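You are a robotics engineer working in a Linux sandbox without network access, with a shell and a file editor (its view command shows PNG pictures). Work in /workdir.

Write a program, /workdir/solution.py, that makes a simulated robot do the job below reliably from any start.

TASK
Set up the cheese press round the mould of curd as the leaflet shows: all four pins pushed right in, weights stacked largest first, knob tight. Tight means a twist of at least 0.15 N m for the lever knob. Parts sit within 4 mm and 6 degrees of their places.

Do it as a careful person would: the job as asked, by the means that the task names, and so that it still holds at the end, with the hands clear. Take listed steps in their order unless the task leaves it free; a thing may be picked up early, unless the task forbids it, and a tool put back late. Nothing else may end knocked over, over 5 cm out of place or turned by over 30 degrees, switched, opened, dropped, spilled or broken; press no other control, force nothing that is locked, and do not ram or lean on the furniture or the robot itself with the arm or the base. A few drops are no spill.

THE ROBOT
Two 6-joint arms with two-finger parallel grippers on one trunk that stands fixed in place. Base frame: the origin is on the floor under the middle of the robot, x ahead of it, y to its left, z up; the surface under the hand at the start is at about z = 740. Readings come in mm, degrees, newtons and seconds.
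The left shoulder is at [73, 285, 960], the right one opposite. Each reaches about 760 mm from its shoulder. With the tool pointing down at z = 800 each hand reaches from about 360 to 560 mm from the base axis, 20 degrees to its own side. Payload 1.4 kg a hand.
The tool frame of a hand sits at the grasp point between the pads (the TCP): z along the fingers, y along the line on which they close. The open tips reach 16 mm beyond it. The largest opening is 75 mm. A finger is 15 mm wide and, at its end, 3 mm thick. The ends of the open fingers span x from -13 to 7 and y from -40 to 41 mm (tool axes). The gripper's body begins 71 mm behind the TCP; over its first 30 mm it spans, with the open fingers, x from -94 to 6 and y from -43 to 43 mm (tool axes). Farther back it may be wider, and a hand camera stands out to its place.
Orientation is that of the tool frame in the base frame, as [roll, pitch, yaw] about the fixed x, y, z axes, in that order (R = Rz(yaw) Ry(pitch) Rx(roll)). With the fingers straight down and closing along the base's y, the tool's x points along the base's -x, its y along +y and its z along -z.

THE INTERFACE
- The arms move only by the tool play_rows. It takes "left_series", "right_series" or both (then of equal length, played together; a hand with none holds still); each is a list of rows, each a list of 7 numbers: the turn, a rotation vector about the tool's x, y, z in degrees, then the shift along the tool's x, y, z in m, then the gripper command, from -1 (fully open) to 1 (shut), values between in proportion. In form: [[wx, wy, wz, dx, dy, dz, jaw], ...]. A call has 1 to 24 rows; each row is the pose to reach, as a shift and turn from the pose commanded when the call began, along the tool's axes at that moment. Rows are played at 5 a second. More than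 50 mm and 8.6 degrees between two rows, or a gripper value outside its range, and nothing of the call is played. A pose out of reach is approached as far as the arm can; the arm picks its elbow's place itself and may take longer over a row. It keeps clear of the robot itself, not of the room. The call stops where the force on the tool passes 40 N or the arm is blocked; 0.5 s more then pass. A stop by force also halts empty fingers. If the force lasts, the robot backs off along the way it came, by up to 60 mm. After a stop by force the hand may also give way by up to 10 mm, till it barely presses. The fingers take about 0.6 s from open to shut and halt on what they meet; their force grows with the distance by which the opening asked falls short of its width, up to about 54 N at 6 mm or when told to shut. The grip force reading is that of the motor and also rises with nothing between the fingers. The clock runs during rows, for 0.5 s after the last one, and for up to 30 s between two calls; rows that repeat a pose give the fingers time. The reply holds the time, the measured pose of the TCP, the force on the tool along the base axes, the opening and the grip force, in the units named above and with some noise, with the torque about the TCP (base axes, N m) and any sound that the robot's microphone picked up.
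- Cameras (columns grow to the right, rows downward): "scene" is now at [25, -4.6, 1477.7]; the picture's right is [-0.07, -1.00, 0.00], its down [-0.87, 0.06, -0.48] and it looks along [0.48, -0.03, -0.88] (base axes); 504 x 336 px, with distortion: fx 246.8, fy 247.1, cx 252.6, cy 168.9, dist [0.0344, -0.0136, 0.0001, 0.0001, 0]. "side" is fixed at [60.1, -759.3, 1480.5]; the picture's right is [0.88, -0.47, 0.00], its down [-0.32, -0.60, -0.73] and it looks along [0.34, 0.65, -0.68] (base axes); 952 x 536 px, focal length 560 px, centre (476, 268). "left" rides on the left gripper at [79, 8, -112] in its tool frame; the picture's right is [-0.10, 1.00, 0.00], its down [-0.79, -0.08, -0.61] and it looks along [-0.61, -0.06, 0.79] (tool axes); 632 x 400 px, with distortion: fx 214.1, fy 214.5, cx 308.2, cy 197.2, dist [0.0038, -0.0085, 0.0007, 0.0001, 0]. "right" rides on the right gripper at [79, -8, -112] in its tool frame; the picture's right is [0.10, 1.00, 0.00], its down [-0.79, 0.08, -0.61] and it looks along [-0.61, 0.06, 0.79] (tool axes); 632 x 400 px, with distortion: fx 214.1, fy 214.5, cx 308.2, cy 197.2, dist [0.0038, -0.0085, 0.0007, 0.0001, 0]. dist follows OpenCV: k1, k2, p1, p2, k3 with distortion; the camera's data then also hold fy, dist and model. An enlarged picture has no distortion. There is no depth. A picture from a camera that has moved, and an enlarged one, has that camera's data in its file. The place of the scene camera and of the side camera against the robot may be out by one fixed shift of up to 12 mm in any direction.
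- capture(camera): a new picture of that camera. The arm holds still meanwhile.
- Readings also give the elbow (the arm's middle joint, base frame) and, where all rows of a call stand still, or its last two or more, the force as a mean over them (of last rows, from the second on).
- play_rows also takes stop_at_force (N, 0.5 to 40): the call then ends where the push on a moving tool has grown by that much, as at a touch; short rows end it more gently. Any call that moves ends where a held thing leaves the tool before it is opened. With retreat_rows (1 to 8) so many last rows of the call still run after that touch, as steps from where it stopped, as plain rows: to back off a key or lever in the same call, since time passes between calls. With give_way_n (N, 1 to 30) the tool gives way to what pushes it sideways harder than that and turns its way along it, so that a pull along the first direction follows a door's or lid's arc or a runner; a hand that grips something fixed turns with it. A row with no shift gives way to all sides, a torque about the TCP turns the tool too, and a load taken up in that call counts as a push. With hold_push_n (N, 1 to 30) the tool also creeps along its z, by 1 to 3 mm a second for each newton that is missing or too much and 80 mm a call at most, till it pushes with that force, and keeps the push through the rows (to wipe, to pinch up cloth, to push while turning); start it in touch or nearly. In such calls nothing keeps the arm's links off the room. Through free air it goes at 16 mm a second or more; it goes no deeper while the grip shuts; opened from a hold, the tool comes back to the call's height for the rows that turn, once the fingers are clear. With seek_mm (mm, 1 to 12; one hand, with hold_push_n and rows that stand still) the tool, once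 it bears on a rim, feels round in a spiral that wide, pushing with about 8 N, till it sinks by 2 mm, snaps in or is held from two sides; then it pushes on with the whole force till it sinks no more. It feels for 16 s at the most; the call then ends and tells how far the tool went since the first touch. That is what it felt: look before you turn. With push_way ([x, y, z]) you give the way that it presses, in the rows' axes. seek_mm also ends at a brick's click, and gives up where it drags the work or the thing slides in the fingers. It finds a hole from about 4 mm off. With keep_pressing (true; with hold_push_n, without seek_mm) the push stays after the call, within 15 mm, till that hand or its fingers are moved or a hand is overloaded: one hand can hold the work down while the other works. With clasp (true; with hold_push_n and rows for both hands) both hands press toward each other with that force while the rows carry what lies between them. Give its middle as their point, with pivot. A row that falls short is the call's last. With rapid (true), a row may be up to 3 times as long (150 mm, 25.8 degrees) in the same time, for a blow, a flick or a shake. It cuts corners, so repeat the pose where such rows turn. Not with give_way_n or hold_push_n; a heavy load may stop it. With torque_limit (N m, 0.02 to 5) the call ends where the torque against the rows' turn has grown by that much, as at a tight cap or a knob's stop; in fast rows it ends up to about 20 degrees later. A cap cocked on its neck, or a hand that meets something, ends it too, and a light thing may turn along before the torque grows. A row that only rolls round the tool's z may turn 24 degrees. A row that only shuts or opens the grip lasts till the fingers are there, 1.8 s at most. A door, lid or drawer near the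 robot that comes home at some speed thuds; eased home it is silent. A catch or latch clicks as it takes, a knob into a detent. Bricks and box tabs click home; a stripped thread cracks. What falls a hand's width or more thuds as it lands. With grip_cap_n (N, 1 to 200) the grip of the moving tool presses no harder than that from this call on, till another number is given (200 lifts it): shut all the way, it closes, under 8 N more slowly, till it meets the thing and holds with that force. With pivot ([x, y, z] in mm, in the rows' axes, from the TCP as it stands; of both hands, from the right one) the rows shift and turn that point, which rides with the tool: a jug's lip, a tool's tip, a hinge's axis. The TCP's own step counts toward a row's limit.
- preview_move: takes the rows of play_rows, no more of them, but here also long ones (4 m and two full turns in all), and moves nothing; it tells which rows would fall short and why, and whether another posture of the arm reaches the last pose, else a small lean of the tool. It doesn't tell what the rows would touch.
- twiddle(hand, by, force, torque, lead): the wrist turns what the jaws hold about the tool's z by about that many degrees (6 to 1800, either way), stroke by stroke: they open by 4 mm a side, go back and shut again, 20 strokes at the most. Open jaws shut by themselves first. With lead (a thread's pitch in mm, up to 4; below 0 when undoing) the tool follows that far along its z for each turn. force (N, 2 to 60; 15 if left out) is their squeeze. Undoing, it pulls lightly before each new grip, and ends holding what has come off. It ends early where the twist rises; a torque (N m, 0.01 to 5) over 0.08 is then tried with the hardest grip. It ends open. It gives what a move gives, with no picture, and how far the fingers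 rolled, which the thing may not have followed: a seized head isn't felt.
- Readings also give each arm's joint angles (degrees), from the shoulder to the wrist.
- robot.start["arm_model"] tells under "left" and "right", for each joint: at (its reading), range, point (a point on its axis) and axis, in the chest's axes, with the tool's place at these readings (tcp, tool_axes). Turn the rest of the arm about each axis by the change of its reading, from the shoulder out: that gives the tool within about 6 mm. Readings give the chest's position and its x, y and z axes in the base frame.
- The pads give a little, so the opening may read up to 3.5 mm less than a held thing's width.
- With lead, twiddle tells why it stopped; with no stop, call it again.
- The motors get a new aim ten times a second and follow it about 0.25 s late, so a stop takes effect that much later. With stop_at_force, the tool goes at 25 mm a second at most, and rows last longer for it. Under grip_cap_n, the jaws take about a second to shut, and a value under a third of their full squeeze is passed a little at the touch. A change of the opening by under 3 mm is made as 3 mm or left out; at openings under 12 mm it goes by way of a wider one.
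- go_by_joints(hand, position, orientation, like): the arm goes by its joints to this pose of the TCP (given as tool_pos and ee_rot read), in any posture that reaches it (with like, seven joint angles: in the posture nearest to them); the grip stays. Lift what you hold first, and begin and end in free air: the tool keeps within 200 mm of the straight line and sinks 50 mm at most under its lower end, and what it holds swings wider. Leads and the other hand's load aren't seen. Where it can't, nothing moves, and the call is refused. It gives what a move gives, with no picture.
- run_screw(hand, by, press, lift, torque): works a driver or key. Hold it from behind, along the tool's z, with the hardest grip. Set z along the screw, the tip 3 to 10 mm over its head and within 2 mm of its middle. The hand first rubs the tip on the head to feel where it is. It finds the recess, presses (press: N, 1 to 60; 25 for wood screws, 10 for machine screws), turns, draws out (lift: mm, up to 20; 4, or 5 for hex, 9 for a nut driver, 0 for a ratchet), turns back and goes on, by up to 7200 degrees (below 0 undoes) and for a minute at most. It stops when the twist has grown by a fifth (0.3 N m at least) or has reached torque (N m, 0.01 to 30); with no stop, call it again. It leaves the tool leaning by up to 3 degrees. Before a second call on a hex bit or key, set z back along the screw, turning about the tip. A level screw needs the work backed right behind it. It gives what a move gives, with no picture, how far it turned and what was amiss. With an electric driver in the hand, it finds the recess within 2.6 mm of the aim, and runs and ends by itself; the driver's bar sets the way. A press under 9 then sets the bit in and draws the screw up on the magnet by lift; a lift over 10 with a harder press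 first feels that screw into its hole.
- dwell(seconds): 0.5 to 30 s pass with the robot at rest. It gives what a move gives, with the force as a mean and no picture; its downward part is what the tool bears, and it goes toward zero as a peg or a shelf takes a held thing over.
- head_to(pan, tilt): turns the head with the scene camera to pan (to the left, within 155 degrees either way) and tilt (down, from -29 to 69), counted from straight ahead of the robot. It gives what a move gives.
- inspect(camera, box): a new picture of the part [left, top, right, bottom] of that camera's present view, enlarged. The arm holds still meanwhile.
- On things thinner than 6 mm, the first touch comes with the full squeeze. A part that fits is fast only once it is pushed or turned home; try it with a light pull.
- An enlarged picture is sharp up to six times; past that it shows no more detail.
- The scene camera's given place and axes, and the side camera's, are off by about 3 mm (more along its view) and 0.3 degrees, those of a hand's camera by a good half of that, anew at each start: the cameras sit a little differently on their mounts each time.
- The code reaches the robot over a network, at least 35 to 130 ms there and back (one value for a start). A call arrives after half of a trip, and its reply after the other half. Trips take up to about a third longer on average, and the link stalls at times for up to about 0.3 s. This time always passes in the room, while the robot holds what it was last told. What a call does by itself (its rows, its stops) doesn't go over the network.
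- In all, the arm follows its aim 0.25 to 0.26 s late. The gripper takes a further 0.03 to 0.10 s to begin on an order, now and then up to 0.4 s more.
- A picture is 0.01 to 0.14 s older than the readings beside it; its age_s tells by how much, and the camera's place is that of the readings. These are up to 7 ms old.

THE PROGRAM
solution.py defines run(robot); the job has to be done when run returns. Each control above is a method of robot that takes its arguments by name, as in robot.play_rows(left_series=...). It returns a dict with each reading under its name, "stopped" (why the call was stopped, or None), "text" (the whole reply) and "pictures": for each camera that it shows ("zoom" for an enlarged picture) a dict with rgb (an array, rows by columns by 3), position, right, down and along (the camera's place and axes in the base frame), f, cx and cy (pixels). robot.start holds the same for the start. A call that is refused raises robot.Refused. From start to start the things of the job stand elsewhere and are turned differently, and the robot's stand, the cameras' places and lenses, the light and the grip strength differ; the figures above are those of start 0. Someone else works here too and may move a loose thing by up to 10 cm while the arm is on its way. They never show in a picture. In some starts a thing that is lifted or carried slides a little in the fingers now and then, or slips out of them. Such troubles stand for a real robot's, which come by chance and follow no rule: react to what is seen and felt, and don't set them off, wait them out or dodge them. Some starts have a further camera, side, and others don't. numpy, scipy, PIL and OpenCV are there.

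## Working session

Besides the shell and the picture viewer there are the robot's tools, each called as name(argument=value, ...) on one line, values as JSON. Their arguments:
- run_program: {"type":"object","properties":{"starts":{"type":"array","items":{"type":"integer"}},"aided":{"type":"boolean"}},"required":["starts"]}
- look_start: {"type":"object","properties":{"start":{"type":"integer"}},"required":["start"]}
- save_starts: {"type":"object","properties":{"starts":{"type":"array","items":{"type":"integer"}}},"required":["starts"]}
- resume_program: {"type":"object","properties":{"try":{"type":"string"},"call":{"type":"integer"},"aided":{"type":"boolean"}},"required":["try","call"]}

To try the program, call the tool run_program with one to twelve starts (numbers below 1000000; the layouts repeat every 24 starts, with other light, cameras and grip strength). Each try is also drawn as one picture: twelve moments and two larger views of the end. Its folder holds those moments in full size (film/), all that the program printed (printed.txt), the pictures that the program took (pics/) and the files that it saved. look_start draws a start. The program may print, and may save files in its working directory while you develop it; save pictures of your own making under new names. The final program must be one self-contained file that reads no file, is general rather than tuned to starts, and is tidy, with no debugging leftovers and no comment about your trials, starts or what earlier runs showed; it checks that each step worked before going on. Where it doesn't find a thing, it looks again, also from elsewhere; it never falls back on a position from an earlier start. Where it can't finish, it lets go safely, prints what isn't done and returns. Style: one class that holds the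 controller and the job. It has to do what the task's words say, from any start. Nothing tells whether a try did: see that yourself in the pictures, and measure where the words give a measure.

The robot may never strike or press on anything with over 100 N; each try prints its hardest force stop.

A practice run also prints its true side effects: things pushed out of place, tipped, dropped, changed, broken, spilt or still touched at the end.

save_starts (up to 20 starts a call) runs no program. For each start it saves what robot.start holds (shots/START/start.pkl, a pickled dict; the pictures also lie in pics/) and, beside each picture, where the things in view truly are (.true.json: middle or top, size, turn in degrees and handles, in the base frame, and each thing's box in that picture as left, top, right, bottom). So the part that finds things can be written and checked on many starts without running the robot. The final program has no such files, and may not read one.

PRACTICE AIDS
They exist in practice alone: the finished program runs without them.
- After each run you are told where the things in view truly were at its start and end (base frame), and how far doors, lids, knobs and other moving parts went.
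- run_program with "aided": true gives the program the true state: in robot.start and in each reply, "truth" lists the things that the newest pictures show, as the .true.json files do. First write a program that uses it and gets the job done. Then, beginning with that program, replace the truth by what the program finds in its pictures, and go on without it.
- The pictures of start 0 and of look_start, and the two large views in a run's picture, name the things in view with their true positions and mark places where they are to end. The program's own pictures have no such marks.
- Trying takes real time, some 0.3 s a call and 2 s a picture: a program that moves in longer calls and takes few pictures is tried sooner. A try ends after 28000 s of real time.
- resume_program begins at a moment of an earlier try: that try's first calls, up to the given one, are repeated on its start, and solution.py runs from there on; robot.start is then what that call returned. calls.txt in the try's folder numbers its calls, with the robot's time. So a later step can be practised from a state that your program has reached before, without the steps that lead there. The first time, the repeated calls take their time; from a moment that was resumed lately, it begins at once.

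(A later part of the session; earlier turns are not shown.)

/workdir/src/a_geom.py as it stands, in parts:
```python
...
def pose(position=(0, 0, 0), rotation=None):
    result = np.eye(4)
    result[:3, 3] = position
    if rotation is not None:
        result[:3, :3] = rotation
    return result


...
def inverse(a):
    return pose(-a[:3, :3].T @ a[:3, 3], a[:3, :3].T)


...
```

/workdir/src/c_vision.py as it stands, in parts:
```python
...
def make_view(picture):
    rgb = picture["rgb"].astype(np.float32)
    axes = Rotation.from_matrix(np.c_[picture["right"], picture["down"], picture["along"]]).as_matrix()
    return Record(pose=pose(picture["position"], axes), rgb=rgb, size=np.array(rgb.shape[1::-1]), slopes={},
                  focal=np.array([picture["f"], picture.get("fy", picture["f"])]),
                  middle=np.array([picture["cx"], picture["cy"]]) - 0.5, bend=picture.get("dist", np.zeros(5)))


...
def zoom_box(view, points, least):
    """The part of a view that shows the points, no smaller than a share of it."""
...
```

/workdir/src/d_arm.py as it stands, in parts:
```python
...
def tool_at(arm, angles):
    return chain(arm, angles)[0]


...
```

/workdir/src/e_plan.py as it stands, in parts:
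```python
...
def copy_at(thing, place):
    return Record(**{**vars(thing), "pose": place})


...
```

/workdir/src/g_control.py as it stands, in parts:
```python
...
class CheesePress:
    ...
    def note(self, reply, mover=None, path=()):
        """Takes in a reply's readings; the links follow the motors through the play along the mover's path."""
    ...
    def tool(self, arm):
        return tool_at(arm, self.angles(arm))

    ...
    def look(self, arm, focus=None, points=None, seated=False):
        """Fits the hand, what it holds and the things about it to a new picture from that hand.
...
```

```bash
cd /workdir && cat src/e_plan.py
```

```text
# ------------------------------------------------------------------------------------------- planning

PAD = np.array([1.0, 0.0, 12.0])  # the point of the tool that is put on the line where the pads meet a part
HOVER = 55.0
ROUND = ("pan", "mould", "follower", "plunger", "knob", *WEIGHTS)
PIN_ALONG_Y = turn(Z * 90)


def hand_spheres(arm, opening):
    """Spheres (centre and radius) that cover a hand, its wrist and its camera, with more room the farther back."""
    rows = [(x, y, -86, 18) for x in (-77, -55, -33, -11) for y in (-26, 0, 26)]
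    rows += [(-44, 0, -125, 33), (-44, 0, -166, 38), (87, 8 * arm.side, -122, 20)]
    rows += [(x, x * arm.side / 11, -120, 8) for x in (0, 20, 40, 60)]
    for z in (14.7, 11.5, 8, 4, 0, -5, -11, -18, -27, -38, -50, -62):
        low, radius = np.interp(z, FINGER[:, 0], FINGER[:, 1]), np.interp(z, FINGER[:, 0], FINGER[:, 2]) / 2
        rows += [(x, side * (opening / 2 + radius), z, radius)
                 for x in np.linspace(low + radius, 6 - radius, 4) for side in (-1, 1)]
    rows = np.array(rows, float)
    rows[:, 3] += 0.04 * (16 - rows[:, 2])
    return rows


def part_spheres(form, place):
    """Points that outline a part at a pose, as spheres without size."""
    points = np.vstack(form.edges[:, :3])
    _, first = np.unique(np.round(points / max(form.radius / 8, 6)), axis=0, return_index=True)
    return np.c_[carry(place, points[first]), np.zeros(len(first))]


def gaps_between(things, centres, radii, reach=30.0):
    """The least gap between each set of spheres and the things, up to reach."""
    radii = np.broadcast_to(radii, centres.shape[:-1])
    gaps = np.full(radii.shape, reach)
    low, high = centres.min((0, 1)) - radii.max() - reach, centres.max((0, 1)) + radii.max() + reach
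    for thing in things:
        form, middle = thing.form, carry(thing.pose, thing.form.centre)
        if np.linalg.norm(middle - np.clip(middle, low, high)) < form.radius:
            local = carry(inverse(thing.pose), centres)
            near = (np.abs(local - form.centre) - (form.high - form.centre)).max(-1) < reach + radii
            if near.any():
                gaps[near] = np.minimum(gaps[near], distance(form, local[near]) - radii[near])
    return gaps.min(-1)


def room_for(arm, angles, spheres, things):
    """The least gap that an arm keeps from the things, the table and its own upper arm, at each set of angles."""
    tools, joints, axes = chain(arm, angles)
    centres = np.einsum("nij,mj->nmi", tools[:, :3, :3], spheres[:, :3]) + tools[:, None, :3, 3]
    upper = joints[:, 2:3] - joints[:, 1:2]
    along = np.clip(((centres - joints[:, 1:2]) * upper).sum(-1, keepdims=True) / arm.links[1] ** 2, 0, 1)
    own = (np.linalg.norm(centres - joints[:, 1:2] - along * upper, axis=-1) - spheres[:, 3] - 50).min(-1)
    forearm = [joints[:, 2] + share * (joints[:, 3] - joints[:, 2]) for share in (0.4, 0.7, 1.0)]
    centres = np.concatenate([centres, np.stack([*forearm, joints[:, 4] + 55 * axes[:, 4]], 1)], 1)
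    radii = np.r_[spheres[:, 3], 50, 50, 50, 46]
    return np.min([own, (centres[..., 2] - TABLE - radii).min(-1), gaps_between(things, centres, radii)], 0)


def strain(arm, angles):
    """A cost for postures near joint limits, a straight elbow or a folded wrist; endless beyond them."""
    spare, angles = leeway(arm, angles), np.nan_to_num(angles)
    return np.where(spare < 5, np.inf, 8 / np.maximum(spare - 3, 1) + (np.maximum(55 - angles[..., 2], 0) / 22) ** 2
                    + (angles[..., 4] / 55) ** 4)


def rate(arm, tools, ways, lengths, openings, things):
    """The cost of each tool pose for a hand that backs straight away from it, against its way, by the lengths."""
    spheres = np.unique(np.vstack([hand_spheres(arm, opening) for opening in np.atleast_1d(openings)]), axis=0)
    tools = np.repeat(tools[:, None], len(lengths), 1)
    tools[..., :3, 3] -= np.reshape(ways, (-1, 1, 3)) * np.array(lengths, float)[:, None]
    angles = angles_for(arm, tools)
    cost = strain(arm, angles).max(1)
    for k in range(len(lengths)):
        fine = np.flatnonzero(cost < np.inf)
        if len(fine):
            _, first, same = np.unique(angles[fine, k].round(1), axis=0, return_index=True, return_inverse=True)
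            room = room_for(arm, angles[fine[first], k], spheres, things)[same.ravel()]
            cost[fine] += np.where(room < 1, np.inf, (2.0 if k else 1.0) / np.maximum(room, 1))
    return cost


def grasps_of(part):
    """The ways to take a part as it lies: tool poses in its axes, with the widths, the opening and their costs."""
    kind, around, tilts = part.kind, range(0, 360, 15), range(-20, 51, 5)
    if kind in ("pan", "mould"):
        radius, heights = (56.5, (8, 11)) if kind == "pan" else (40.5, (50,))
        spots = [(turn(Z * heading) @ Y * radius * side + Z * height, heading, 3, (height - heights[0]) / 4)
                 for heading in around for side in (-1, 1) for height in heights]
        opening = 30
    elif kind in ("bar", "lever"):
        width, tilts = 50 if kind == "bar" else 16, range(-45, 51, 5)
        spots = [((x, 0, height), heading, width, abs(x) / 25 + height / 8)
                 for x in (-30, -15, 0, 15, 30) for heading in (0, 180) for height in (4, 8)]
        opening = width + 22
    elif kind == "frame":
        spots = [((x, 0, height), heading, 42 if heading % 180 == 0 else 24, (x < 0) * 3 + (heading % 180 == 0))
                 for x in POSTS for height in (85, 115) for heading in (90, 270, 0, 180)]
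        spots += [((x, 0, 190), heading, 30, (x < 0) * 3 + 1.5) for x in POSTS for heading in (0, 180)]
        opening, tilts = 70, range(0, 81, 10)
    elif kind == "pin":
        head = carry(part.pose, (-30, 0, 0))
        spots, opening = [(np.r_[head[:2], TABLE + 2.5], bearing(part.pose[:, 0]) + k, 16, 0) for k in (0, 180)], 32
    else:
        width, height = dict(follower=(34, 24), plunger=(20, 55), knob=(32, 15)).get(kind) or (2 * WEIGHTS[kind], 2.5)
        spots, opening = [((0, 0, height), heading, width, 0) for heading in around], min(width + 22, 75)
    rows = [(aim(np.add(low, Z * (4 * np.cos(np.radians(tilt)) + 5 * abs(np.sin(np.radians(tilt))))), heading, tilt)
             @ pose(-PAD), width, cost + (0 if kind == "frame" else ((tilt - 20) / 35) ** 2))
            for low, heading, width, cost in spots for tilt in tilts]
    tools, widths, costs = map(np.array, zip(*rows))
    return Record(tools=inverse(part.pose) @ tools if kind == "pin" else tools, widths=widths, costs=costs,
                  opening=opening)


def seat(goals, way=-Z, depth=0.0):
    """A place for a part: the poses that will do, the way in, and how far before its end the part meets a rim."""
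    return Record(goals=np.array(goals), way=np.array(way, float), depth=depth)


def alike(kind, place):
    """The poses of a part that look the same as this one."""
    period = 15 if kind in ROUND else 180 if kind == "bar" else 360
    return [place @ upright((0, 0, 0), yaw) for yaw in range(0, 360, period)]


def leg_costs(arm, grasps, target, things, openings, wanted=True):
    """For each grasp, the least cost of coming to a seat with it and leaving, and the goal that gives it."""
    costs = np.full((len(target.goals), len(grasps.tools)), np.inf)
    wanted = np.broadcast_to(wanted, costs.shape)
    if wanted.any():
        lengths = (0, target.depth / 2 + 10, target.depth + 25)
        costs[wanted] = rate(arm, (target.goals[:, None] @ grasps.tools)[wanted], target.way, lengths, openings, things)
    return costs.min(0), costs.argmin(0)


def pick_costs(arm, part, grasps, things):
    return grasps.costs + leg_costs(arm, grasps, seat([part.pose], depth=HOVER - 25), [*things, part], grasps.opening)[0]


def best_carry(arms, part, target, things):
    """The cheapest arm and grasp that take a part from where it lies to a seat, or None."""
    grasps, best = grasps_of(part), None
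    for arm in arms:
        picks = pick_costs(arm, part, grasps, things)
        places, goals = leg_costs(arm, grasps, target, things, grasps.widths[0] + np.array([0, 12]), picks < np.inf)
        k = (picks + places).argmin()
        if picks[k] + places[k] < (best.cost if best else np.inf):
            best = Record(arm=arm, cost=picks[k] + places[k], grasp=grasps.tools[k], way=-Z, width=grasps.widths[k],
                          opening=grasps.opening, goal=target.goals[goals[k]])
    return best


def copy_at(thing, place):
    return Record(**{**vars(thing), "pose": place})


def free_spots(part, things, on_table):
    """Poses in which a part can lie on the table with room about it."""
    yaws = [0] if part.kind in ROUND else range(-90, 90 if part.kind == "bar" else 270, 30)
    spots = np.array([resting(part.kind, (x, y), yaw)
                      for x in range(240, 620, 30) for y in range(-690, 700, 30) for yaw in yaws])
    points = np.einsum("nij,mj->nmi", spots[:, :3, :3], part_spheres(part.form, pose())[:, :3]) + spots[:, None, :3, 3]
    fine = on_table(points).all(1)
    return spots[fine][gaps_between(things, points[fine], 0.0, 40.0) > 32]


def best_relay(arms, part, target, things, spots, later=None):
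    """The cheapest carry to a spot from which the part can go on to its seat, among the things as they are later."""
    laid, later = copy_at(part, resting(part.kind, (0, 0), 0)), later or things
    first, second = grasps_of(part), grasps_of(laid)
    there, onward = np.full((2, len(spots)), np.inf)
    for arm in arms:
        seats = leg_costs(arm, second, target, later, second.widths[0] + np.array([0, 12]))[0] if target else 0
        for total, grasps, costs in ((there, first, pick_costs(arm, part, first, things)),
                                     (onward, second, second.costs + seats)):
            for k in np.flatnonzero(costs < costs.min() + 2.5):
                np.minimum(total, costs[k] + strain(arm, angles_for(arm, spots @ grasps.tools[k])), out=total)
    guess = there + onward + np.linalg.norm(spots[:, :3, 3] - part.pose[:3, 3], axis=1) / 500
    best = None
    for _ in range(25):
        k = guess.argmin()
        if guess[k] >= (best.cost - 1.0 if best else np.inf):
            break
        plan = best_carry(arms, part, seat(alike(part.kind, spots[k])), things)
        rest = plan and best_carry(arms, copy_at(part, spots[k]), target or seat([spots[k]]), later)
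        if rest and plan.cost + rest.cost < (best.cost if best else np.inf):
            best, plan.cost = plan, plan.cost + rest.cost
        guess += 0.6 * (np.linalg.norm(spots[:, :3, 3] - spots[k, :3, 3], axis=1) < 50)
        guess[k] = np.inf
    return best


def frame_ways(start, stand):
    """Lists of poses that take the frame to its stand: it is shifted first if it has to be turned round."""
    yaw = bearing(start[:, 0])
    change, shift = wrap(bearing(stand[:, 0]) - yaw), stand[:3, 3] - start[:3, 3]
    shares = np.linspace(0, 1, int(np.linalg.norm(shift) / 20) + 2)
    if abs(change) < 45:
        return [np.array([upright(start[:3, 3] + share * shift, yaw + share * change) for share in shares])]
    return [np.array([upright(start[:3, 3] + share * shift, yaw) for share in shares]
                     + [upright(stand[:3, 3], yaw + angle) for angle in np.linspace(0, total, int(abs(total) / 8) + 2)[1:]])
            for total in (change, change - 360 * np.sign(change)) if abs(total) < 215]


def frame_gaps(places, thing):
    """How near the frame's base comes to a thing at each of its places."""
    base = np.array([(x, y, 8) for x in np.linspace(-160, 160, 17) for y in np.linspace(-75, 75, 9)])
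    return gaps_between([thing], np.einsum("nij,mj->nmi", places[:, :3, :3], base) + places[:, None, :3, 3], 0.0, 40.0)


def best_stand(arms, frame, things):
    """Where the frame should stand for the hands to reach all of it, at little cost in clearing the way."""
    stands = np.array([frame.pose] + [upright((x, y, TABLE), yaw) for x in range(385, 480, 15)
                                      for y in range(-120, 280, 15) for yaw in range(-120, -59, 10)])
    needs = [[aim((AXIS, 0, 255), heading, tilt) for heading in (0, 180) for tilt in (28, 35, 42)]] * 3
    needs += [[aim((x, -95, z + 5), 90, tilt) for tilt in (32, 42)] for x, z in HOLES]
    needs += [[aim((120, 0, 305), heading, tilt) for heading in range(0, 181, 30) for tilt in (25, 35)]] * 2
    cost = sum(np.min([strain(arm, angles_for(arm, stands[:, None] @ tools)).min(1) for arm in arms], 0) for tools in needs)
    cost += np.r_[0, 2 + np.linalg.norm(stands[1:, :3, 3] - frame.pose[:3, 3], axis=1) / 200]
    cost += np.abs(wrap(np.degrees(np.arctan2(stands[:, 1, 0], stands[:, 0, 0])) + 90)) / 40
    best = Record(cost=np.inf)
    for k in np.argsort(cost):
        if cost[k] >= best.cost:
            break
        way = np.vstack(frame_ways(frame.pose, stands[k]))
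        gaps = [(thing, frame_gaps(way, thing)) for thing in things]
        blocking = [thing for thing, gap in gaps if gap.min() < min(18, gap[0] - 1) or gap[-1] < min(28, gap[0] - 1)]
        total = cost[k] + sum(50 if thing.kind in ("rack", "pin", "leaflet", "robot") else 1.2 for thing in blocking)
        if total < best.cost:
            best = Record(cost=total, pose=stands[k], way=way, blocking=blocking)
    return best


def best_haul(arms, frame, stand, things):
    """The arm and grasp that take the frame farthest toward its stand, with the poses that it goes through."""
    grasps, best = grasps_of(frame), None
    picks = frame.pose @ grasps.tools
    for arm, way in itertools.product(arms, frame_ways(frame.pose, stand)):
        costs = grasps.costs + rate(arm, picks, picks[:, :3, 2], (0, 20, HOVER + 20), grasps.opening, [*things, frame])
        for k in np.flatnonzero(costs < np.inf):
            tools = way @ grasps.tools[k]
            along = rate(arm, tools, tools[:, :3, 2], (0, HOVER), grasps.opening, things)
            angles = angles_for(arm, tools)
            along[leeway(arm, angles - [0, 4, 3, 11, 0, 0]) < 2] = np.inf
            along = np.maximum.accumulate(along)
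            left = len(way) - 1 - np.arange(len(way))
            total = costs[k] + along + 4 * (left > 0) + 0.5 * left
            total[:min(3, len(way) - 1)] = np.inf
            if total.min() < (best.cost if best else np.inf):
                best = Record(arm=arm, cost=total.min(), grasp=grasps.tools[k], way=picks[k, :3, 2], width=grasps.widths[k],
                              opening=grasps.opening, places=way[:total.argmin() + 1])
    return best


def seat_of(name, parts):
    """Where the leaflet puts a part."""
    frame, lever = parts["frame"].pose, parts["lever"].pose
    if name.startswith("pin"):
        x, z = HOLES[int(name[3:])]
        face = -25 if z < 170 else -15
        return seat([frame @ pose((x, face + 21.3, z), PIN_ALONG_Y)], frame[:3, 1], 56.3)
    if name in WEIGHTS or name == "knob":
        height = LEVER_HEIGHT + 12 * [*WEIGHTS, "knob"].index(name)
        return seat(alike(name, lever @ pose((SPINDLE, 0, height))), -lever[:3, 2], 82 - height)
    parent, offset, depth = dict(
        pan=("frame", (AXIS, 0, BASE_TOP), 9), mould=("pan", (0, 0, 3.5), 5), follower=("mould", (0, 0, 41.5), 28.5),
        bar=("frame", (AXIS, 0, SHOULDER), POST_TOP - SHOULDER), plunger=("frame", (AXIS, 0, 105), 47),
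        lever=("frame", (POSTS[0] - PIVOT, 0, 179), POST_TOP - 179))[name]
    return seat(alike(name, parts[parent].pose @ pose(offset)), -Z, depth)


def resting(kind, position, yaw):
    """The pose in which a part is laid on the table."""
    place = upright((*position[:2], TABLE), yaw)
    return place @ pose(Z * 6.4, turn(Y * 4.3)) if kind == "pin" else place


def line(arm, start, end, step=12.0):
    """Joint angles that take the tool straight from one pose to another."""
    length, angle = apart(start, end)
    count = int(max(length / step, angle * 3 / step)) + 1
    return angles_for(arm, np.array([between(start, end, k / count) for k in range(1, count + 1)]))


def spread_out(arm, corners, step):
    """Joint angles along straight lines through corners, with the tool moving by about step from one to the next."""
    dense = np.vstack([np.linspace(a, b, 30, endpoint=False) for a, b in zip(corners, corners[1:])] + [corners[-1]])
    marks = tool_at(arm, dense)[:, :3] @ np.array([(0, 0, 0, 1), (0, 0, -250, 1), (200, 0, 0, 1)]).T
    gone = np.r_[0, np.cumsum(np.linalg.norm(np.diff(marks, axis=0), axis=1).max(1) + 1e-6)]
    stops = np.linspace(0, gone[-1], int(gone[-1] / step) + 2)
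    return np.array([np.interp(stops, gone, column) for column in dense.T]).T, stops


def route(arm, start, goal, spheres, things, level=None):
    """Corners of a free way between two postures, or None; level is a direction of the tool to keep upward."""
    rng, ends = np.random.default_rng(0), np.array([start, goal])
    tools, tight = tool_at(arm, ends), room_for(arm, ends, spheres, things)

    def raised(tool, height):
        inward = (arm.base - tool[:3, 3]) * (1, 1, 0) * rng.uniform(-0.1, 0.45) * min(height / 80, 1)
        moved = shifted(tool, Z * height + inward + rng.normal(size=3) * (1, 1, 0) * height * 0.2)
        return angles_for(arm, moved) + rng.normal(size=6) * height / 50 * (level is None)

    options = [[start, goal]]
    for _ in range(400):
        top = max(tools[:, 2, 3].min(), rng.uniform(800, 1120))
        vias = [raised(tool, max(top - tool[2, 3], 10)) for tool in tools]
        middle = tool_at(arm, start + rng.uniform(0.2, 0.8) * (goal - start))
        vias = [vias, vias[:1], vias[1:], [raised(middle, max(top - middle[2, 3], 10))]][rng.integers(4)]
        if leeway(arm, np.array(vias)).min() > 3:
            options.append([start, *vias, goal])
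    options.sort(key=lambda corners: np.linalg.norm(np.diff(corners, axis=0) * (2, 2, 2, 1, 1, 0.5), axis=1).sum())
    for margin in (22, 10):
        for corners in options:
            path, gone = spread_out(arm, corners, 20)
            need = np.min([margin + 0 * gone, tight[0] - 1 + 0.15 * gone, tight[1] - 1 + 0.15 * (gone[-1] - gone)], 0)
            if level is not None and (tool_at(arm, path)[:, 2, :3] @ level).min() < np.cos(np.radians(15)):
                continue
            if (room_for(arm, path, spheres, things) >= need).all():
                return corners
    return None
```

```bash
cd /workdir && cat src/f_search.py src/g_control.py src/h_job.py d1.py build.py lib.py
```

```text
# ------------------------------------------------------------------------------------------ searching

WORK_AREA, CELL = np.array([(130, -830), (900, 830)]), 3.0


def in_view(view, points, margin=0):
    pixels, depth = project(view, points)
    return (depth > 20) & (pixels > margin).all(-1) & (pixels < view.size - 1 - margin).all(-1)


def grid(area, height):
    xs, ys = np.meshgrid(*[np.arange(low, high, CELL) for low, high in area.T], indexing="ij")
    return np.stack([xs, ys, 0 * xs + TABLE + height], -1)


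def colour_shares(view):
    """For each pixel, how well it goes with each colour."""
    if not hasattr(view, "shares"):
        features = np.log(cv2.GaussianBlur(view.rgb, (0, 0), 0.7) + 10) @ FEATURES.T.astype(np.float32)
        points = grid(np.array([(250, -600), (650, 600)]), 0)[::4, ::4]
        columns, rows = project(view, points[in_view(view, points)])[0].astype(int).T
        samples = features[rows, columns]
        blue = samples[(samples[:, 1] < -0.1) & (samples[:, 0] > 3.2)]
        features -= np.median(blue, 0) if len(blue) > 50 else (3.76, -0.26, 0)
        means = np.array(list(COLOURS.values()), np.float32)
        spreads = np.float32([0.27, 0.075, 0.03]) + np.abs(means) * np.float32([0, 0.15, 0.2])
        view.shares = [np.exp(-0.25 * (((features - mean) / spread) ** 2).sum(-1)) for mean, spread in zip(means, spreads)]
        for index in range(1, len(means)):
            view.shares[index] *= view.shares[index] / (view.shares[index] + view.shares[0] + 1e-3)
    return view.shares


def covered(view, things):
    """The pixels that the things take up."""
    mask = np.zeros(view.size[::-1], np.uint8)
    for thing in things:
        for piece in thing.form.pieces:
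            corners = piece.corners if piece.planes is not None else carry(piece.frame, [
                (piece.radius * np.cos(a), piece.radius * np.sin(a), z) for a in np.arange(16) * np.pi / 8 for z in piece.span])
            pixels, depth = project(view, carry(thing.pose, corners))
            if depth.min() > 5:
                cv2.fillConvexPoly(mask, cv2.convexHull(pixels.round().astype(np.int32)), 1)
    return cv2.dilate(mask, np.ones((3, 3))) > 0


def plan_view(views, masks, area, height, colour):
    """A colour's share over a level plane; later views go over earlier ones, and hidden places count little."""
    points, unknown = grid(area, height), 0.6 if colour == COLOUR["table"] else 0.1
    result = np.full(points.shape[:2], unknown / 2, np.float32)
    for view, mask in zip(views, masks):
        shares = np.where(mask, np.float32(unknown), colour_shares(view)[colour])
        found = cv2.remap(shares, project(view, points)[0].astype(np.float32), None, cv2.INTER_LINEAR)
        result = np.where(in_view(view, points), found, result)
    return result


def template(form, lie):
    """Points on top of a shape as it lies, and on the table round it, with their colours and weights."""
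    spacing = np.clip(form.radius / 16, 3, 14)
    xs = np.arange(-2 * form.radius - 12, 2 * form.radius + 12, spacing)
    points = np.stack(np.meshgrid(xs, xs, TABLE + 3e4), -1).reshape(-1, 3)
    rays = unit(points * (1, 1, 0) - Z * 3e4 * 0.25)
    reach, colours = cast([Record(form=form, pose=lie)], Z * (TABLE + 7500), rays)
    inside = (reach < 1e4).reshape(len(xs), -1).astype(np.uint8)
    away = cv2.distanceTransform(1 - inside, cv2.DIST_L2, 3).ravel() * spacing
    points[:, 2] = np.where(reach < 1e4, np.round((7500 + reach * rays[:, 2]) / 4) * 4, 0)
    rows = []
    for chosen, weight in ((away == 0, 0.6), ((away > 4) & (away < 8 + spacing), 0.4)):
        chosen = np.random.default_rng(0).permutation(np.flatnonzero(chosen))[:70]
        rows.append(np.c_[points[chosen], colours[chosen], np.full(len(chosen), weight / len(chosen))])
    return np.vstack(rows)


def likely_places(views, form, lie, yaws, known, area, count):
    """The poses at which a shape goes best with the pictures' colours, with their scores."""
    rows, masks, layers = template(form, lie), [covered(view, known) for view in views], {}
    pad = int(np.hypot(rows[:, 0], rows[:, 1]).max() / CELL) + 2
    size = np.array(grid(area, 0).shape[:2])
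    wider = np.array([area[0] - pad * CELL, area[0] + (size + pad) * CELL])
    best, turned = np.zeros(size, np.float32), np.zeros(size)
    for yaw in yaws:
        score = np.zeros(size, np.float32)
        for (i, j), (height, colour, weight) in zip((rows[:, :3] @ turn(Z * yaw)[:2].T / CELL).round().astype(int) + pad, rows[:, 2:]):
            if (height, colour) not in layers:
                layers[height, colour] = plan_view(views, masks, wider, height, int(colour))
            score += np.float32(weight) * layers[height, colour][i:i + size[0], j:j + size[1]]
        turned[score > best] = yaw
        best = np.maximum(best, score)
    found = []
    for _ in range(count):
        i, j = np.unravel_index(best.argmax(), size)
        found.append((best[i, j], upright(np.r_[area[0] + CELL * np.array([i, j]), 0], turned[i, j]) @ lie))
        cv2.circle(best, (int(j), int(i)), int(max(form.radius / 3, 14) / CELL), 0, -1)
    return found


def search(views, kind, known, area=WORK_AREA):
    """Looks for a thing on the table among the known ones; gives its likeliest pose and how sure that is."""
    form, best = SHAPES[kind], Record(score=0, pose=None)
    yaws = [0] if kind in ROUND else range(-30, 31, 5) if kind == "leaflet" else range(0, 360, 6 if form.radius > 60 else 15)
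    places = likely_places(views, form, resting(kind, (0, 0), 0), yaws, known, area, 3)
    for share, place in places:
        if share < 0.8 * places[0][0]:
            break
        for yaw in dict(knob=(0, 30), frame=(0, 180), lever=(0, 180)).get(kind, (0,)):
            thing = Record(form=form, pose=place @ upright((0, 0, 0), yaw))
            points = carry(thing.pose, np.vstack([form.low, form.high]))
            view = max(views, key=lambda v: (in_view(v, points).sum(), v.focal[0]))
            turns = 0 if kind in ROUND and kind != "knob" else min(300 / form.radius, 10)
            fit([view], [thing], [freedom([thing], thing.pose[:3, 3], (0, 0, turns), (4, 4, 0))], known, 1, (4, 2.5))
            score = share + thing.support * min(thing.seen / 15, 1)
            if score > best.score:
                best = Record(score=score, pose=thing.pose, share=share)
    return best


def table_outline(views):
    """The corners of the part of the table that the pictures show."""
    masks = [np.zeros(view.size[::-1], bool) for view in views]
    blue = (plan_view(views, masks, WORK_AREA, 0, COLOUR["table"]) > 0.5).astype(np.uint8)
    _, labels, stats, _ = cv2.connectedComponentsWithStats(cv2.morphologyEx(blue, cv2.MORPH_OPEN, np.ones((5, 5))))
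    large = 1 + np.flatnonzero(stats[1:, cv2.CC_STAT_AREA] > 2000)
    return ConvexHull(WORK_AREA[0] + CELL * np.argwhere(np.isin(labels, large))).equations


# ------------------------------------------------------------------------------------------ the robot

MASS = dict(frame=1.0, pan=0.12, mould=0.25, follower=0.05, bar=0.11, pin=0.04, plunger=0.02, lever=0.15, knob=0.03,
            black=0.22, red=0.17, green=0.13, yellow=0.1)
ORDER = ("pan", "mould", "follower", "bar", "pin0", "pin1", "plunger", "lever", "pin2", "pin3", *WEIGHTS, "knob")


class CheesePress:
    """The controller of the two arms, and the job."""

    def __init__(self, robot):
        self.robot, start = robot, robot.start
        self.parts, self.fixtures = {}, [Record(kind="robot", form=SHAPES["robot"], pose=pose())]
        self.head_fault = pose()
        self.arms = [make_arm(name, start["arm_model"][name], np.array(start["chest position"]))
                     for name in ("left", "right")]
        for arm in self.arms:
            arm.command = self.read_pose(start, arm)
            arm.motor = arm.link = angles_for(arm, arm.command)
            arm.opening, arm.jaw, arm.held, arm.centre, arm.lens_shift = 75.0, -1.0, None, np.zeros(3), np.zeros(3)

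    @property
    def things(self):
        return [*self.parts.values(), *self.fixtures]

    def others(self, *left_out):
        return [thing for thing in self.things if not any(thing is other for other in left_out)]

    # ---- moving an arm

    @staticmethod
    def read_pose(reply, arm):
        rotation = Rotation.from_euler("xyz", reply[f"{arm.name}_ee_rot"], degrees=True)
        return pose(reply[f"{arm.name}_tool_pos"], rotation.as_matrix())

    def note(self, reply, mover=None, path=()):
        """Takes in a reply's readings; the links follow the motors through the play along the mover's path."""
        for arm in self.arms:
            motor = angles_for(arm, self.read_pose(reply, arm))
            for angles in [*(path + motor - path[-1] if arm is mover else ()), motor]:
                arm.link = np.clip(arm.link, angles - PLAY, angles + PLAY)
            moved = np.linalg.norm(motor - arm.motor)
            kept = np.r_[np.full(6, np.exp(-moved / 30)), np.ones(15)]
            arm.faults.mean *= kept
            arm.faults.cov *= np.outer(kept, kept)
            loosen(arm.faults, 0.2 * np.sqrt(1 - kept[:6] ** 2))
            arm.motor, arm.opening = motor, reply[f"{arm.name}_opening"]
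            if arm.held:
                arm.held.pose = self.tool(arm) @ arm.in_hand
        return reply

    @staticmethod
    def fault(arm, angles):
        return fault_rates(arm, angles, arm.drag.mean[12], arm.centre) @ arm.faults.mean

    def angles(self, arm):
        """Where the joints truly stand."""
        return arm.link + self.fault(arm, arm.link)

    def tool(self, arm):
        return tool_at(arm, self.angles(arm))

    def play(self, arm, commands):
        """Sends joint angles as rows, with more rows between them where a step would be too long."""
        tools, last, reply = [], arm.command, None
        for tool in tool_at(arm, np.array(commands)):
            length, angle = apart(last, tool)
            count = int(max(length / 48, angle / 8.3)) + 1
            tools += [between(last, tool, k / count) for k in range(1, count + 1)]
            last = tool
        for first in range(0, len(tools), 24):
            moves = [inverse(arm.command) @ tool for tool in tools[first:first + 24]]
            rows = [[*map(float, turn_of(move)), *map(float, move[:3, 3] / 1000), arm.jaw] for move in moves]
            reply = self.robot.play_rows(**{f"{arm.name}_series": rows})
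            arm.command = arm.command @ moves[-1]
            arm.command[:3, :3] = turn(turn_of(arm.command))
            if reply["stopped"]:
                self.note(reply)
                arm.command = self.read_pose(reply, arm)
                raise Trouble(f"the {arm.name} arm was stopped: {reply['stopped']}")
        return reply

    def drive(self, arm, path, push=None, free=True):
        """Follows true joint angles, leading each joint by its friction, play and sag; free moves refine those.

        A push is a force that the tool is to exert at its pads on top of that.
        """
        if not np.isfinite(path).all():
            raise Trouble(f"the {arm.name} arm can't reach")
        links = path - self.fault(arm, path - self.fault(arm, path))
        link, way, motors, ways = arm.link, np.zeros(6), [], []
        for goal in links:
            moving = np.abs(goal - link) > 0.04
            link, way = np.where(moving, goal, link), np.where(moving, np.sign(goal - link), way)
            motors.append(np.where(way == 0, arm.motor, link + way * PLAY))
            ways.append(way)
        motors, ways = np.array(motors), np.array(ways)
        per_kg = torques(arm, path, 9.81 * Z, arm.centre) / STIFFNESS
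        commands = motors + arm.drag.mean[:6] + ways * arm.drag.mean[6:12] + per_kg * arm.drag.mean[12]
        if push is not None:
            commands += torques(arm, path, push, PAD) / STIFFNESS
        travel = np.linalg.norm(motors[-1] - arm.motor)
        self.note(self.play(arm, [*commands, commands[-1]]), arm, motors)
        loosen(arm.drag, np.r_[np.full(6, min(0.04 + 0.012 * travel, 0.35)), FRICTION * min(0.02 + 0.004 * travel, 0.12)])
        if free and way.any():
            rates = np.c_[np.eye(6), np.diag(way), per_kg[-1]][way != 0]
            gain = arm.drag.cov @ rates.T @ np.linalg.inv(rates @ arm.drag.cov @ rates.T + 0.015 * np.eye(len(rates)))
            arm.drag.mean += gain @ (motors[-1] - arm.motor)[way != 0]
            arm.drag.cov -= gain @ rates @ arm.drag.cov
            arm.drag.mean[6:12] = np.clip(arm.drag.mean[6:12], 0.3 * FRICTION, 2.5 * FRICTION)

    def slide(self, arm, tool, step=12.0, **how):
        """Takes the tool straight to a pose, slowing down at the end."""
        path = line(arm, self.tool(arm), tool, step)
        last = path[-2] if len(path) > 1 else self.angles(arm)
        self.drive(arm, np.vstack([path[:-1], last + np.outer((0.6, 0.9, 1), path[-1] - last)]), **how)

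    def settle(self, arm, tool, point=PAD, within=0.7, tries=6):
        """Brings a point of the tool to its place at a tool pose, with the tool turned about right."""
        if apart(self.tool(arm), tool)[0] > 4 or apart(self.tool(arm), tool)[1] > 2:
            self.slide(arm, tool)
        for _ in range(tries):
            now, angles = self.tool(arm), self.angles(arm)
            miss = np.r_[turn_of(tool @ inverse(now)), carry(tool, point) - carry(now, point)]
            if np.linalg.norm(miss[3:]) < within and np.linalg.norm(miss[:3]) < max(0.8, within / 2):
                break
            rates = joint_rates(arm, angles)
            rates[3:] += np.cross(np.radians(rates[:3].T), now[:3, :3] @ point).T
            weights = np.array([1.2, 1.2, 1.2, 3, 3, 3])
            rates *= weights[:, None]
            step = np.linalg.solve(rates.T @ rates + np.eye(6), rates.T @ (miss * weights))
            self.drive(arm, np.array([angles + step] * 2))

    def spheres(self, arm, opening=None):
        rows = hand_spheres(arm, max(arm.opening, opening or 0))
        return np.vstack([rows, part_spheres(arm.held.form, arm.in_hand)]) if arm.held else rows

    def travel(self, arm, tool, opening=None):
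        """Takes the tool to a pose along a free way, with empty jaws going to an opening meanwhile."""
        goal, spheres = angles_for(arm, tool), self.spheres(arm, opening)
        level = arm.in_hand[:3, 2] if arm.held and arm.held.kind == "mould" else None
        if leeway(arm, goal) < 1:
            raise Trouble(f"the {arm.name} arm can't reach")
        corners = route(arm, self.angles(arm), goal, spheres, self.others(arm.held), level)
        if corners is None:
            raise Trouble(f"no free way for the {arm.name} arm")
        if opening:
            arm.jaw = 1 - opening / 37.5
        path = spread_out(arm, corners, 28)[0]
        path = np.vstack([path[0], path, path[-1], path[-1]])
        self.drive(arm, (path[:-2] + 2 * path[1:-1] + path[2:]) / 4)

    def rest(self, arm, rows=1):
        """Takes the lead off the joints, so that the arm stays where it is without pressing on anything."""
        self.drive(arm, np.array([self.angles(arm)] * rows), free=False)

    def set_jaws(self, arm, opening):
        arm.jaw = 1 - min(opening, 75) / 37.5
        self.rest(arm, 5)

    def park(self, arm):
        if arm.side * arm.motor[0] < 80:
            self.travel(arm, aim((60, arm.side * 560, 980), arm.side * 90, 10), 75)

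    # ---- looking

    def calibrate_lens(self, arm, picture, reply):
        """Finds how far a hand's camera sits from where it is said to, from the open fingers in its picture."""
        view, tool = make_view(picture), self.read_pose(reply, arm)
        arm.lens = copy_at(view, inverse(tool) @ view.pose)
        fingers = Record(form=hand_shape(reply[f"{arm.name}_opening"] - 1.3, 1.0), pose=tool.copy())
        fingers.form.edges = fingers.form.edges[fingers.form.edges[:, 2] > -30]
        fit([view], [fingers], [freedom([fingers], tool[:3, 3], 0, 2)], rough=1, widths=(4, 2.5))
        if fingers.support > 0.4:
            arm.lens_shift = -carry(inverse(tool), fingers.pose[:3, 3])

    def hand_view(self, arm, points=None):
        """A picture from a hand, enlarged round the points if any are given, placed where the hand truly is."""
        if points is None:
            reply = self.robot.capture(camera=arm.name)
            view = make_view(reply["pictures"][arm.name])
        else:
            box = zoom_box(copy_at(arm.lens, self.tool(arm) @ arm.lens.pose), points, 0.4)
            reply = self.robot.inspect(camera=arm.name, box=box)
            view = make_view(reply["pictures"]["zoom"])
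        self.note(reply)
        view.pose = self.tool(arm) @ pose(arm.lens_shift) @ inverse(self.read_pose(reply, arm)) @ view.pose
        return view

    def look(self, arm, focus=None, points=None, seated=False):
        """Fits the hand, what it holds and the things about it to a new picture from that hand.

        The part in focus is searched for more widely, and in all directions if it has just been seated.
        """
        view = self.hand_view(arm, points)
        loosen(arm.faults, np.full(6, 0.12))
        hand = Record(form=hand_shape(arm.opening), pose=self.tool(arm))
        before, centre = hand.pose.copy(), hand.pose[:3, 3]
        rates = joint_rates(arm, arm.link) @ fault_rates(arm, arm.link, arm.drag.mean[12], arm.centre)
        prior = rates @ arm.faults.cov @ rates.T
        modes = np.linalg.cholesky(prior)
        freedoms = [Record(members=[view, hand, arm.held], centre=centre.copy(), modes=modes)]
        if arm.held:
            freedoms.append(freedom([arm.held], carry(before, PAD), (1.5, 3, 2), (2, 1, 2), before[:3, :3]))
        if focus:
            turns, shifts = ((1.5, 1.5, 1.5), (1.5, 1.5, 3)) if seated else ((0, 0, 2), (3, 3, 0))
            freedoms.append(freedom([focus], carry(focus.pose, focus.form.centre), turns, shifts))
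        rough = len(freedoms)
        frame = self.parts["frame"]
        groups = [[frame, *[part for part in self.parts.values() if part.mounted]]]
        groups += [[thing] for thing in self.others(*groups[0]) if thing.kind not in ("robot", "leaflet")]
        for group in groups:
            if group[0] is not arm.held:
                freedoms.append(freedom(group, group[0].pose[:3, 3], (0, 0, 0.7), (1.2, 1.2, 0)))
        shown = [thing for thing in self.things if thing.kind not in ("robot", "leaflet")]
        posterior = modes @ fit([view], shown, freedoms, [hand], rough, (6, 4, 2.5))[:6, :6] @ modes.T
        gain = arm.faults.cov @ rates.T @ np.linalg.inv(prior)
        for _ in range(3):
            now = self.tool(arm)
            arm.faults.mean += gain @ np.r_[turn_of(hand.pose @ inverse(now)), (hand.pose - now)[:3, 3]]
        arm.faults.cov -= gain @ (prior - posterior) @ gain.T
        if arm.held:
            arm.in_hand = inverse(hand.pose) @ arm.held.pose
        return view, hand

    def head_view(self, points=None):
        """A picture from the head, enlarged round the points if any are given."""
        if points is None:
            self.head = make_view(self.note(self.robot.capture(camera="scene"))["pictures"]["scene"])
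            return copy_at(self.head, self.head_fault @ self.head.pose)
        box = zoom_box(self.head, points, 0.2)
        view = make_view(self.note(self.robot.inspect(camera="scene", box=box))["pictures"]["zoom"])
        return copy_at(view, self.head_fault @ view.pose)

    def table_views(self):
        for arm in self.arms:
            self.park(arm)
        self.note(self.robot.head_to(pan=0, tilt=60))
        return [self.head_view()] + [self.head_view(list(itertools.product((200, 800), (y - 250, y + 250), [TABLE])))
                                     for y in (-480, 480, 0)]
import pickle,time
def run(robot):
    t=time.time(); job=CheesePress(robot)
    job.fixtures.append(Record(kind='unknown',form=shape([block((360,900),1600,(740,965))],spacing=500),pose=pose()))
    views=job.table_views()
    for v in views: v.rgb=v.rgb.astype(np.uint8)
    pickle.dump(views,open('views.pkl','wb')); print('%.0f s'%(time.time()-t),[job.angles(a).round() for a in job.arms],[a.drag.mean.round(2) for a in job.arms])
import sys,glob
parts=[open(f).read() for f in sorted(glob.glob('/workdir/src/*.py'))]
src=''.join(parts)
for f in sys.argv[1:]: src+='\n\n'+open(f).read()
open('/workdir/solution.py','w').write(src); compile(src,'solution.py','exec'); print(src.count('\n'),'lines')
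import glob,pickle,sys,os,json
for _f in ('a_geom','b_parts','c_vision','d_arm','e_plan','f_search'): exec(open('/workdir/src/%s.py'%_f).read())
from PIL import Image
from mont import mont
np.set_printoptions(precision=2,suppress=True,linewidth=200)
def draw(view,things,screens=(),k=2,crop=None,gap=2.5):
    im=cv2.resize(np.clip(view.rgb,0,255).astype(np.uint8),None,fx=k,fy=k,interpolation=cv2.INTER_CUBIC)
    e=visible_edges(view,things,screens,gap=gap)
    for p,c in zip(e.pixel,e.contrast):
        q=np.round((p+.5)*k-.5).astype(int); im[q[1]:q[1]+1+(k>2),q[0]:q[0]+1+(k>2)]=(0,255,0) if c.any() else (255,0,255)
    if crop is not None: im=im[int(crop[1]*k):int(crop[3]*k),int(crop[0]*k):int(crop[2]*k)]
    return Image.fromarray(im)
NAMES={'press frame':'frame','whey pan':'pan','cheese mould':'mould','follower disc':'follower','guide bar':'bar','plunger rod':'plunger','press lever':'lever','steel pin':'pin','black weight':'black','red weight':'red','green weight':'green','yellow weight':'yellow','lever knob':'knob'}
def truth(s):
    T={}
    for f in sorted(glob.glob(f'/workdir/shots/{s%24}/pics/*.true.json')):
        for t in json.load(open(f))['things']: T[(t['name'],tuple(t['centre']))]=t
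    return list(T.values())
def true_things(T):
    out=[]
    for t in T:
        n=NAMES[t['name']];c=np.array(t['centre'])
        out.append(Record(name=n,kind=n,form=SHAPES[n],pose=upright(c,t['yaw']+90) if n=='pin' else upright([c[0],c[1],740],t['yaw'])))
    pins=[t for t in out if t.name=='pin']
    if len(pins)==4: out.append(Record(name='rack',kind='rack',form=SHAPES['rack'],pose=pose(np.mean([p.pose[:3,3] for p in pins],0)*[1,1,0]+Z*740,pins[0].pose[:3,:3])))
    return out
def read_pose(r,h): return pose(r[h+'_tool_pos'],Rotation.from_euler('xyz',r[h+'_ee_rot'],degrees=True).as_matrix())
def wire(im,view,thing,k=1,col=(0,255,0)):
    im=np.array(im)
    for pc in thing.form.pieces:
        px=(project(view,carry(thing.pose,pc.corners))[0]+.5)*k-.5
        cv2.polylines(im,[(cv2.convexHull(px.astype(np.float32))*16).astype(np.int32)],True,col,1,cv2.LINE_AA,4)
    return Image.fromarray(im)
def ray(v,px):
    f=(np.array(px,float)-v.middle)/v.focal
    g=f.copy()
    for _ in range(5):
        s=g@g; g=f/(1+v.bend[0]*s+v.bend[1]*s*s)
    return unit(v.pose[:3,:3]@np.r_[g,1])
def onplane(v,px,z=740):
    r=ray(v,px); e=v.pose[:3,3]; return e+r*(z-e[2])/r[2]
def sideview(s,cam='side'):
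    d=pickle.load(open(f'/workdir/shots/{s}/start.pkl','rb'))
    v=make_view(d['pictures'][cam]); th=true_things(truth(s))
    fit([v],th,[freedom([v],v.pose[:3,3],.4,8)],rough=True); return v
ORDER = ("pan", "mould", "follower", "bar", "pin0", "pin1", "plunger", "lever", "pin2", "pin3", *WEIGHTS, "knob")
def true_world(s):
    T=true_things(truth(s)); parts={}; fx=[Record(kind='robot',form=SHAPES['robot'],pose=pose())]; k=0
    for t in T:
        t.mounted=False
        if t.kind=='rack': fx.append(t)
        elif t.kind=='pin': t.name='pin%d'%k; parts[t.name]=t; k+=1
        else: parts[t.name]=t
    return parts,fx
def tilt_of(T): return np.degrees(np.arctan2(-T[2,0],-T[2,2]))
```

```bash
cd /workdir && ls runs runs/* | head -80; ls start0 start0/pics; cat t14.py; cat mont.py
```

```text
runs:
003_start0
004_start1
005_start0
005_start1
005_start15
006_start0
007_start0
008_start0
009_start21
009_start3
010_start21
011_start6
012_start1
012_start10
012_start20
012_start22

runs/003_start0:
calls.txt
film
film.png
pics
printed.txt
solution.py

runs/004_start1:
pics

runs/005_start0:
calls.txt
film
film.png
pics
printed.txt
solution.py
zoom.pkl

runs/005_start1:
calls.txt
film
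film.png
pics
printed.txt
solution.py
zoom.pkl

runs/005_start15:
calls.txt
film
film.png
pics
printed.txt
solution.py
zoom.pkl

runs/006_start0:
calls.txt
film
film.png
pics
printed.txt
solution.py

runs/007_start0:
calls.txt
film
film.png
log.pkl
pics
printed.txt
solution.py

runs/008_start0:
calls.txt
film
film.png
out.pkl
pics
printed.txt
start0:
pics

start0/pics:
000_left.json
000_left.png
000_right.json
000_right.png
000_scene.json
000_scene.png
000_side.json
000_side.png
from lib import *
import time
st=pickle.load(open('shots/0/start.pkl','rb'))
arms=[make_arm(h,st['arm_model'][h],np.array(st['chest position'])) for h in('left','right')]
on_table=lambda p:(p[...,0]>255)&(p[...,0]<650)&(abs(p[...,1])<640)
for s in map(int,sys.argv[1:]):
    t0=time.time(); parts,fx=true_world(s); out=[]
    oth=lambda *l:[t for t in [*parts.values(),*fx] if not any(t is o for o in l)]
    fr=parts['frame']; S=best_stand(arms,fr,oth(fr))
    out.append('stand %d,%d,%d c%.1f'%(*S.pose[:2,3],bearing(S.pose[:,0]),S.cost))
    show=lambda n,p,P:'%s:%s%d/%.1f'%(n,p.arm.name[0].upper(),round(tilt_of(P@p.grasp)),p.cost) if p else n+':NONE'
    for b in S.blocking:
        if b.kind in('rack','pin'): out.append('BLOCK '+b.kind); continue
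        ghost=copy_at(fr,S.pose); spots=free_spots(b,oth(b)+[copy_at(fr,w) for w in S.way[::3]]+[ghost],on_table)
        tg=seat_of(b.name,{**parts,'frame':ghost}) if b.name in('bar','lever') else None
        p=best_relay(arms,b,tg,oth(b),spots,oth(b,fr)+[ghost]); out.append(show('>'+b.name,p,b.pose))
        if p: b.pose=p.goal; out[-1]+='@%d,%d'%tuple(p.goal[:2,3])
    for _ in range(5):
        if apart(fr.pose,S.pose)[0]<10 and apart(fr.pose,S.pose)[1]<4: break
        p=best_haul(arms,fr,S.pose,oth(fr)); out.append(show('haul',p,fr.pose))
        if not p: break
        fr.pose=p.places[-1]; out[-1]+='(%s,%d)'%('A' if p.grasp[0,3]<-30 else 'B',bearing(fr.pose[:,0]))
    fr.pose=S.pose
    for n in ORDER:
        b=parts[n]; tg=seat_of(n,parts); p=best_carry(arms,b,tg,oth(b))
        if not p or p.cost>7:
            r=best_relay(arms,b,tg,oth(b),free_spots(b,oth(b),on_table))
            if r and (not p or r.cost+2<p.cost):
                out.append(show('>'+n,r,b.pose)); b.pose=r.goal; p=best_carry(arms,b,tg,oth(b))
        out.append(show(n[:4],p,b.pose)); b.pose=p.goal if p else tg.goals[0]
    print(s,' '.join(out),'%.0fs'%(time.time()-t0),flush=True)
import sys
from PIL import Image
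def mont(files,out,cols=2,scale=1.0):
    ims=[Image.open(f).convert('RGB') if isinstance(f,str) else f for f in files]
    ims=[i.resize((int(i.width*scale),int(i.height*scale)),Image.LANCZOS) for i in ims]
    w=max(i.width for i in ims);h=max(i.height for i in ims)
    rows=(len(ims)+cols-1)//cols
    M=Image.new('RGB',(w*cols,h*rows))
    for k,i in enumerate(ims): M.paste(i,(k%cols*w,k//cols*h))
    M.save(out)
if __name__=='__main__':
    mont(sys.argv[4:],sys.argv[1],int(sys.argv[2]),float(sys.argv[3]))
```

View /workdir/start0/pics/000_side.png

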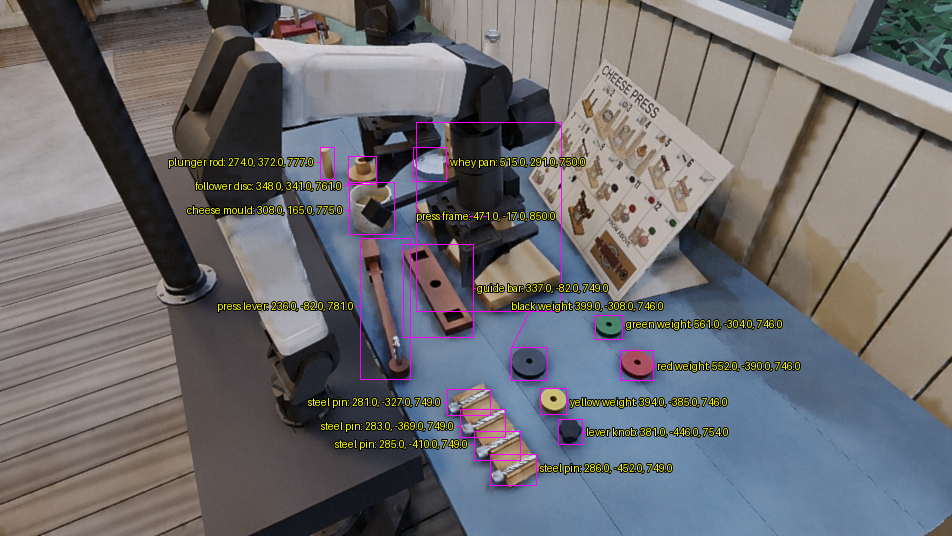

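```bash
cd /workdir && python - <<'E'
import re
s=open('src/h_job.py').read()
s=s.replace('self.note(self.robot.capture(camera="scene"))["pictures"]','self.robot.capture(camera="scene")["pictures"]').replace('self.note(self.robot.inspect(camera="scene", box=box))["pictures"]','self.robot.inspect(camera="scene", box=box)["pictures"]')
open('src/h_job.py','w').write(s)
s=open('src/g_control.py').read()
old=s[s.index('        if points is None:\n            reply = self.robot.capture(camera=arm.name)'):s.index('    def look(')]
new='''        if points is None:
            view = make_view(self.robot.capture(camera=arm.name)["pictures"][arm.name])
        else:
            box = zoom_box(copy_at(arm.lens, self.tool(arm) @ arm.lens.pose), points, 0.4)
            view = make_view(self.robot.inspect(camera=arm.name, box=box)["pictures"]["zoom"])
        read = tool_at(arm, arm.motor)
        view.pose = self.tool(arm) @ pose(arm.lens_shift) @ inverse(read) @ view.pose
        return view

'''
s=s.replace(old,new)
open('src/g_control.py','w').write(s)
E
python build.py d1.py; cat runs/012_start1/calls.txt | cut -c1-200 | head
```

```text
1321 lines
1 6.0 s play_rows
2 7.2 s play_rows
3 11.9 s play_rows
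4 13.1 s head_to
5 13.1 s capture
```

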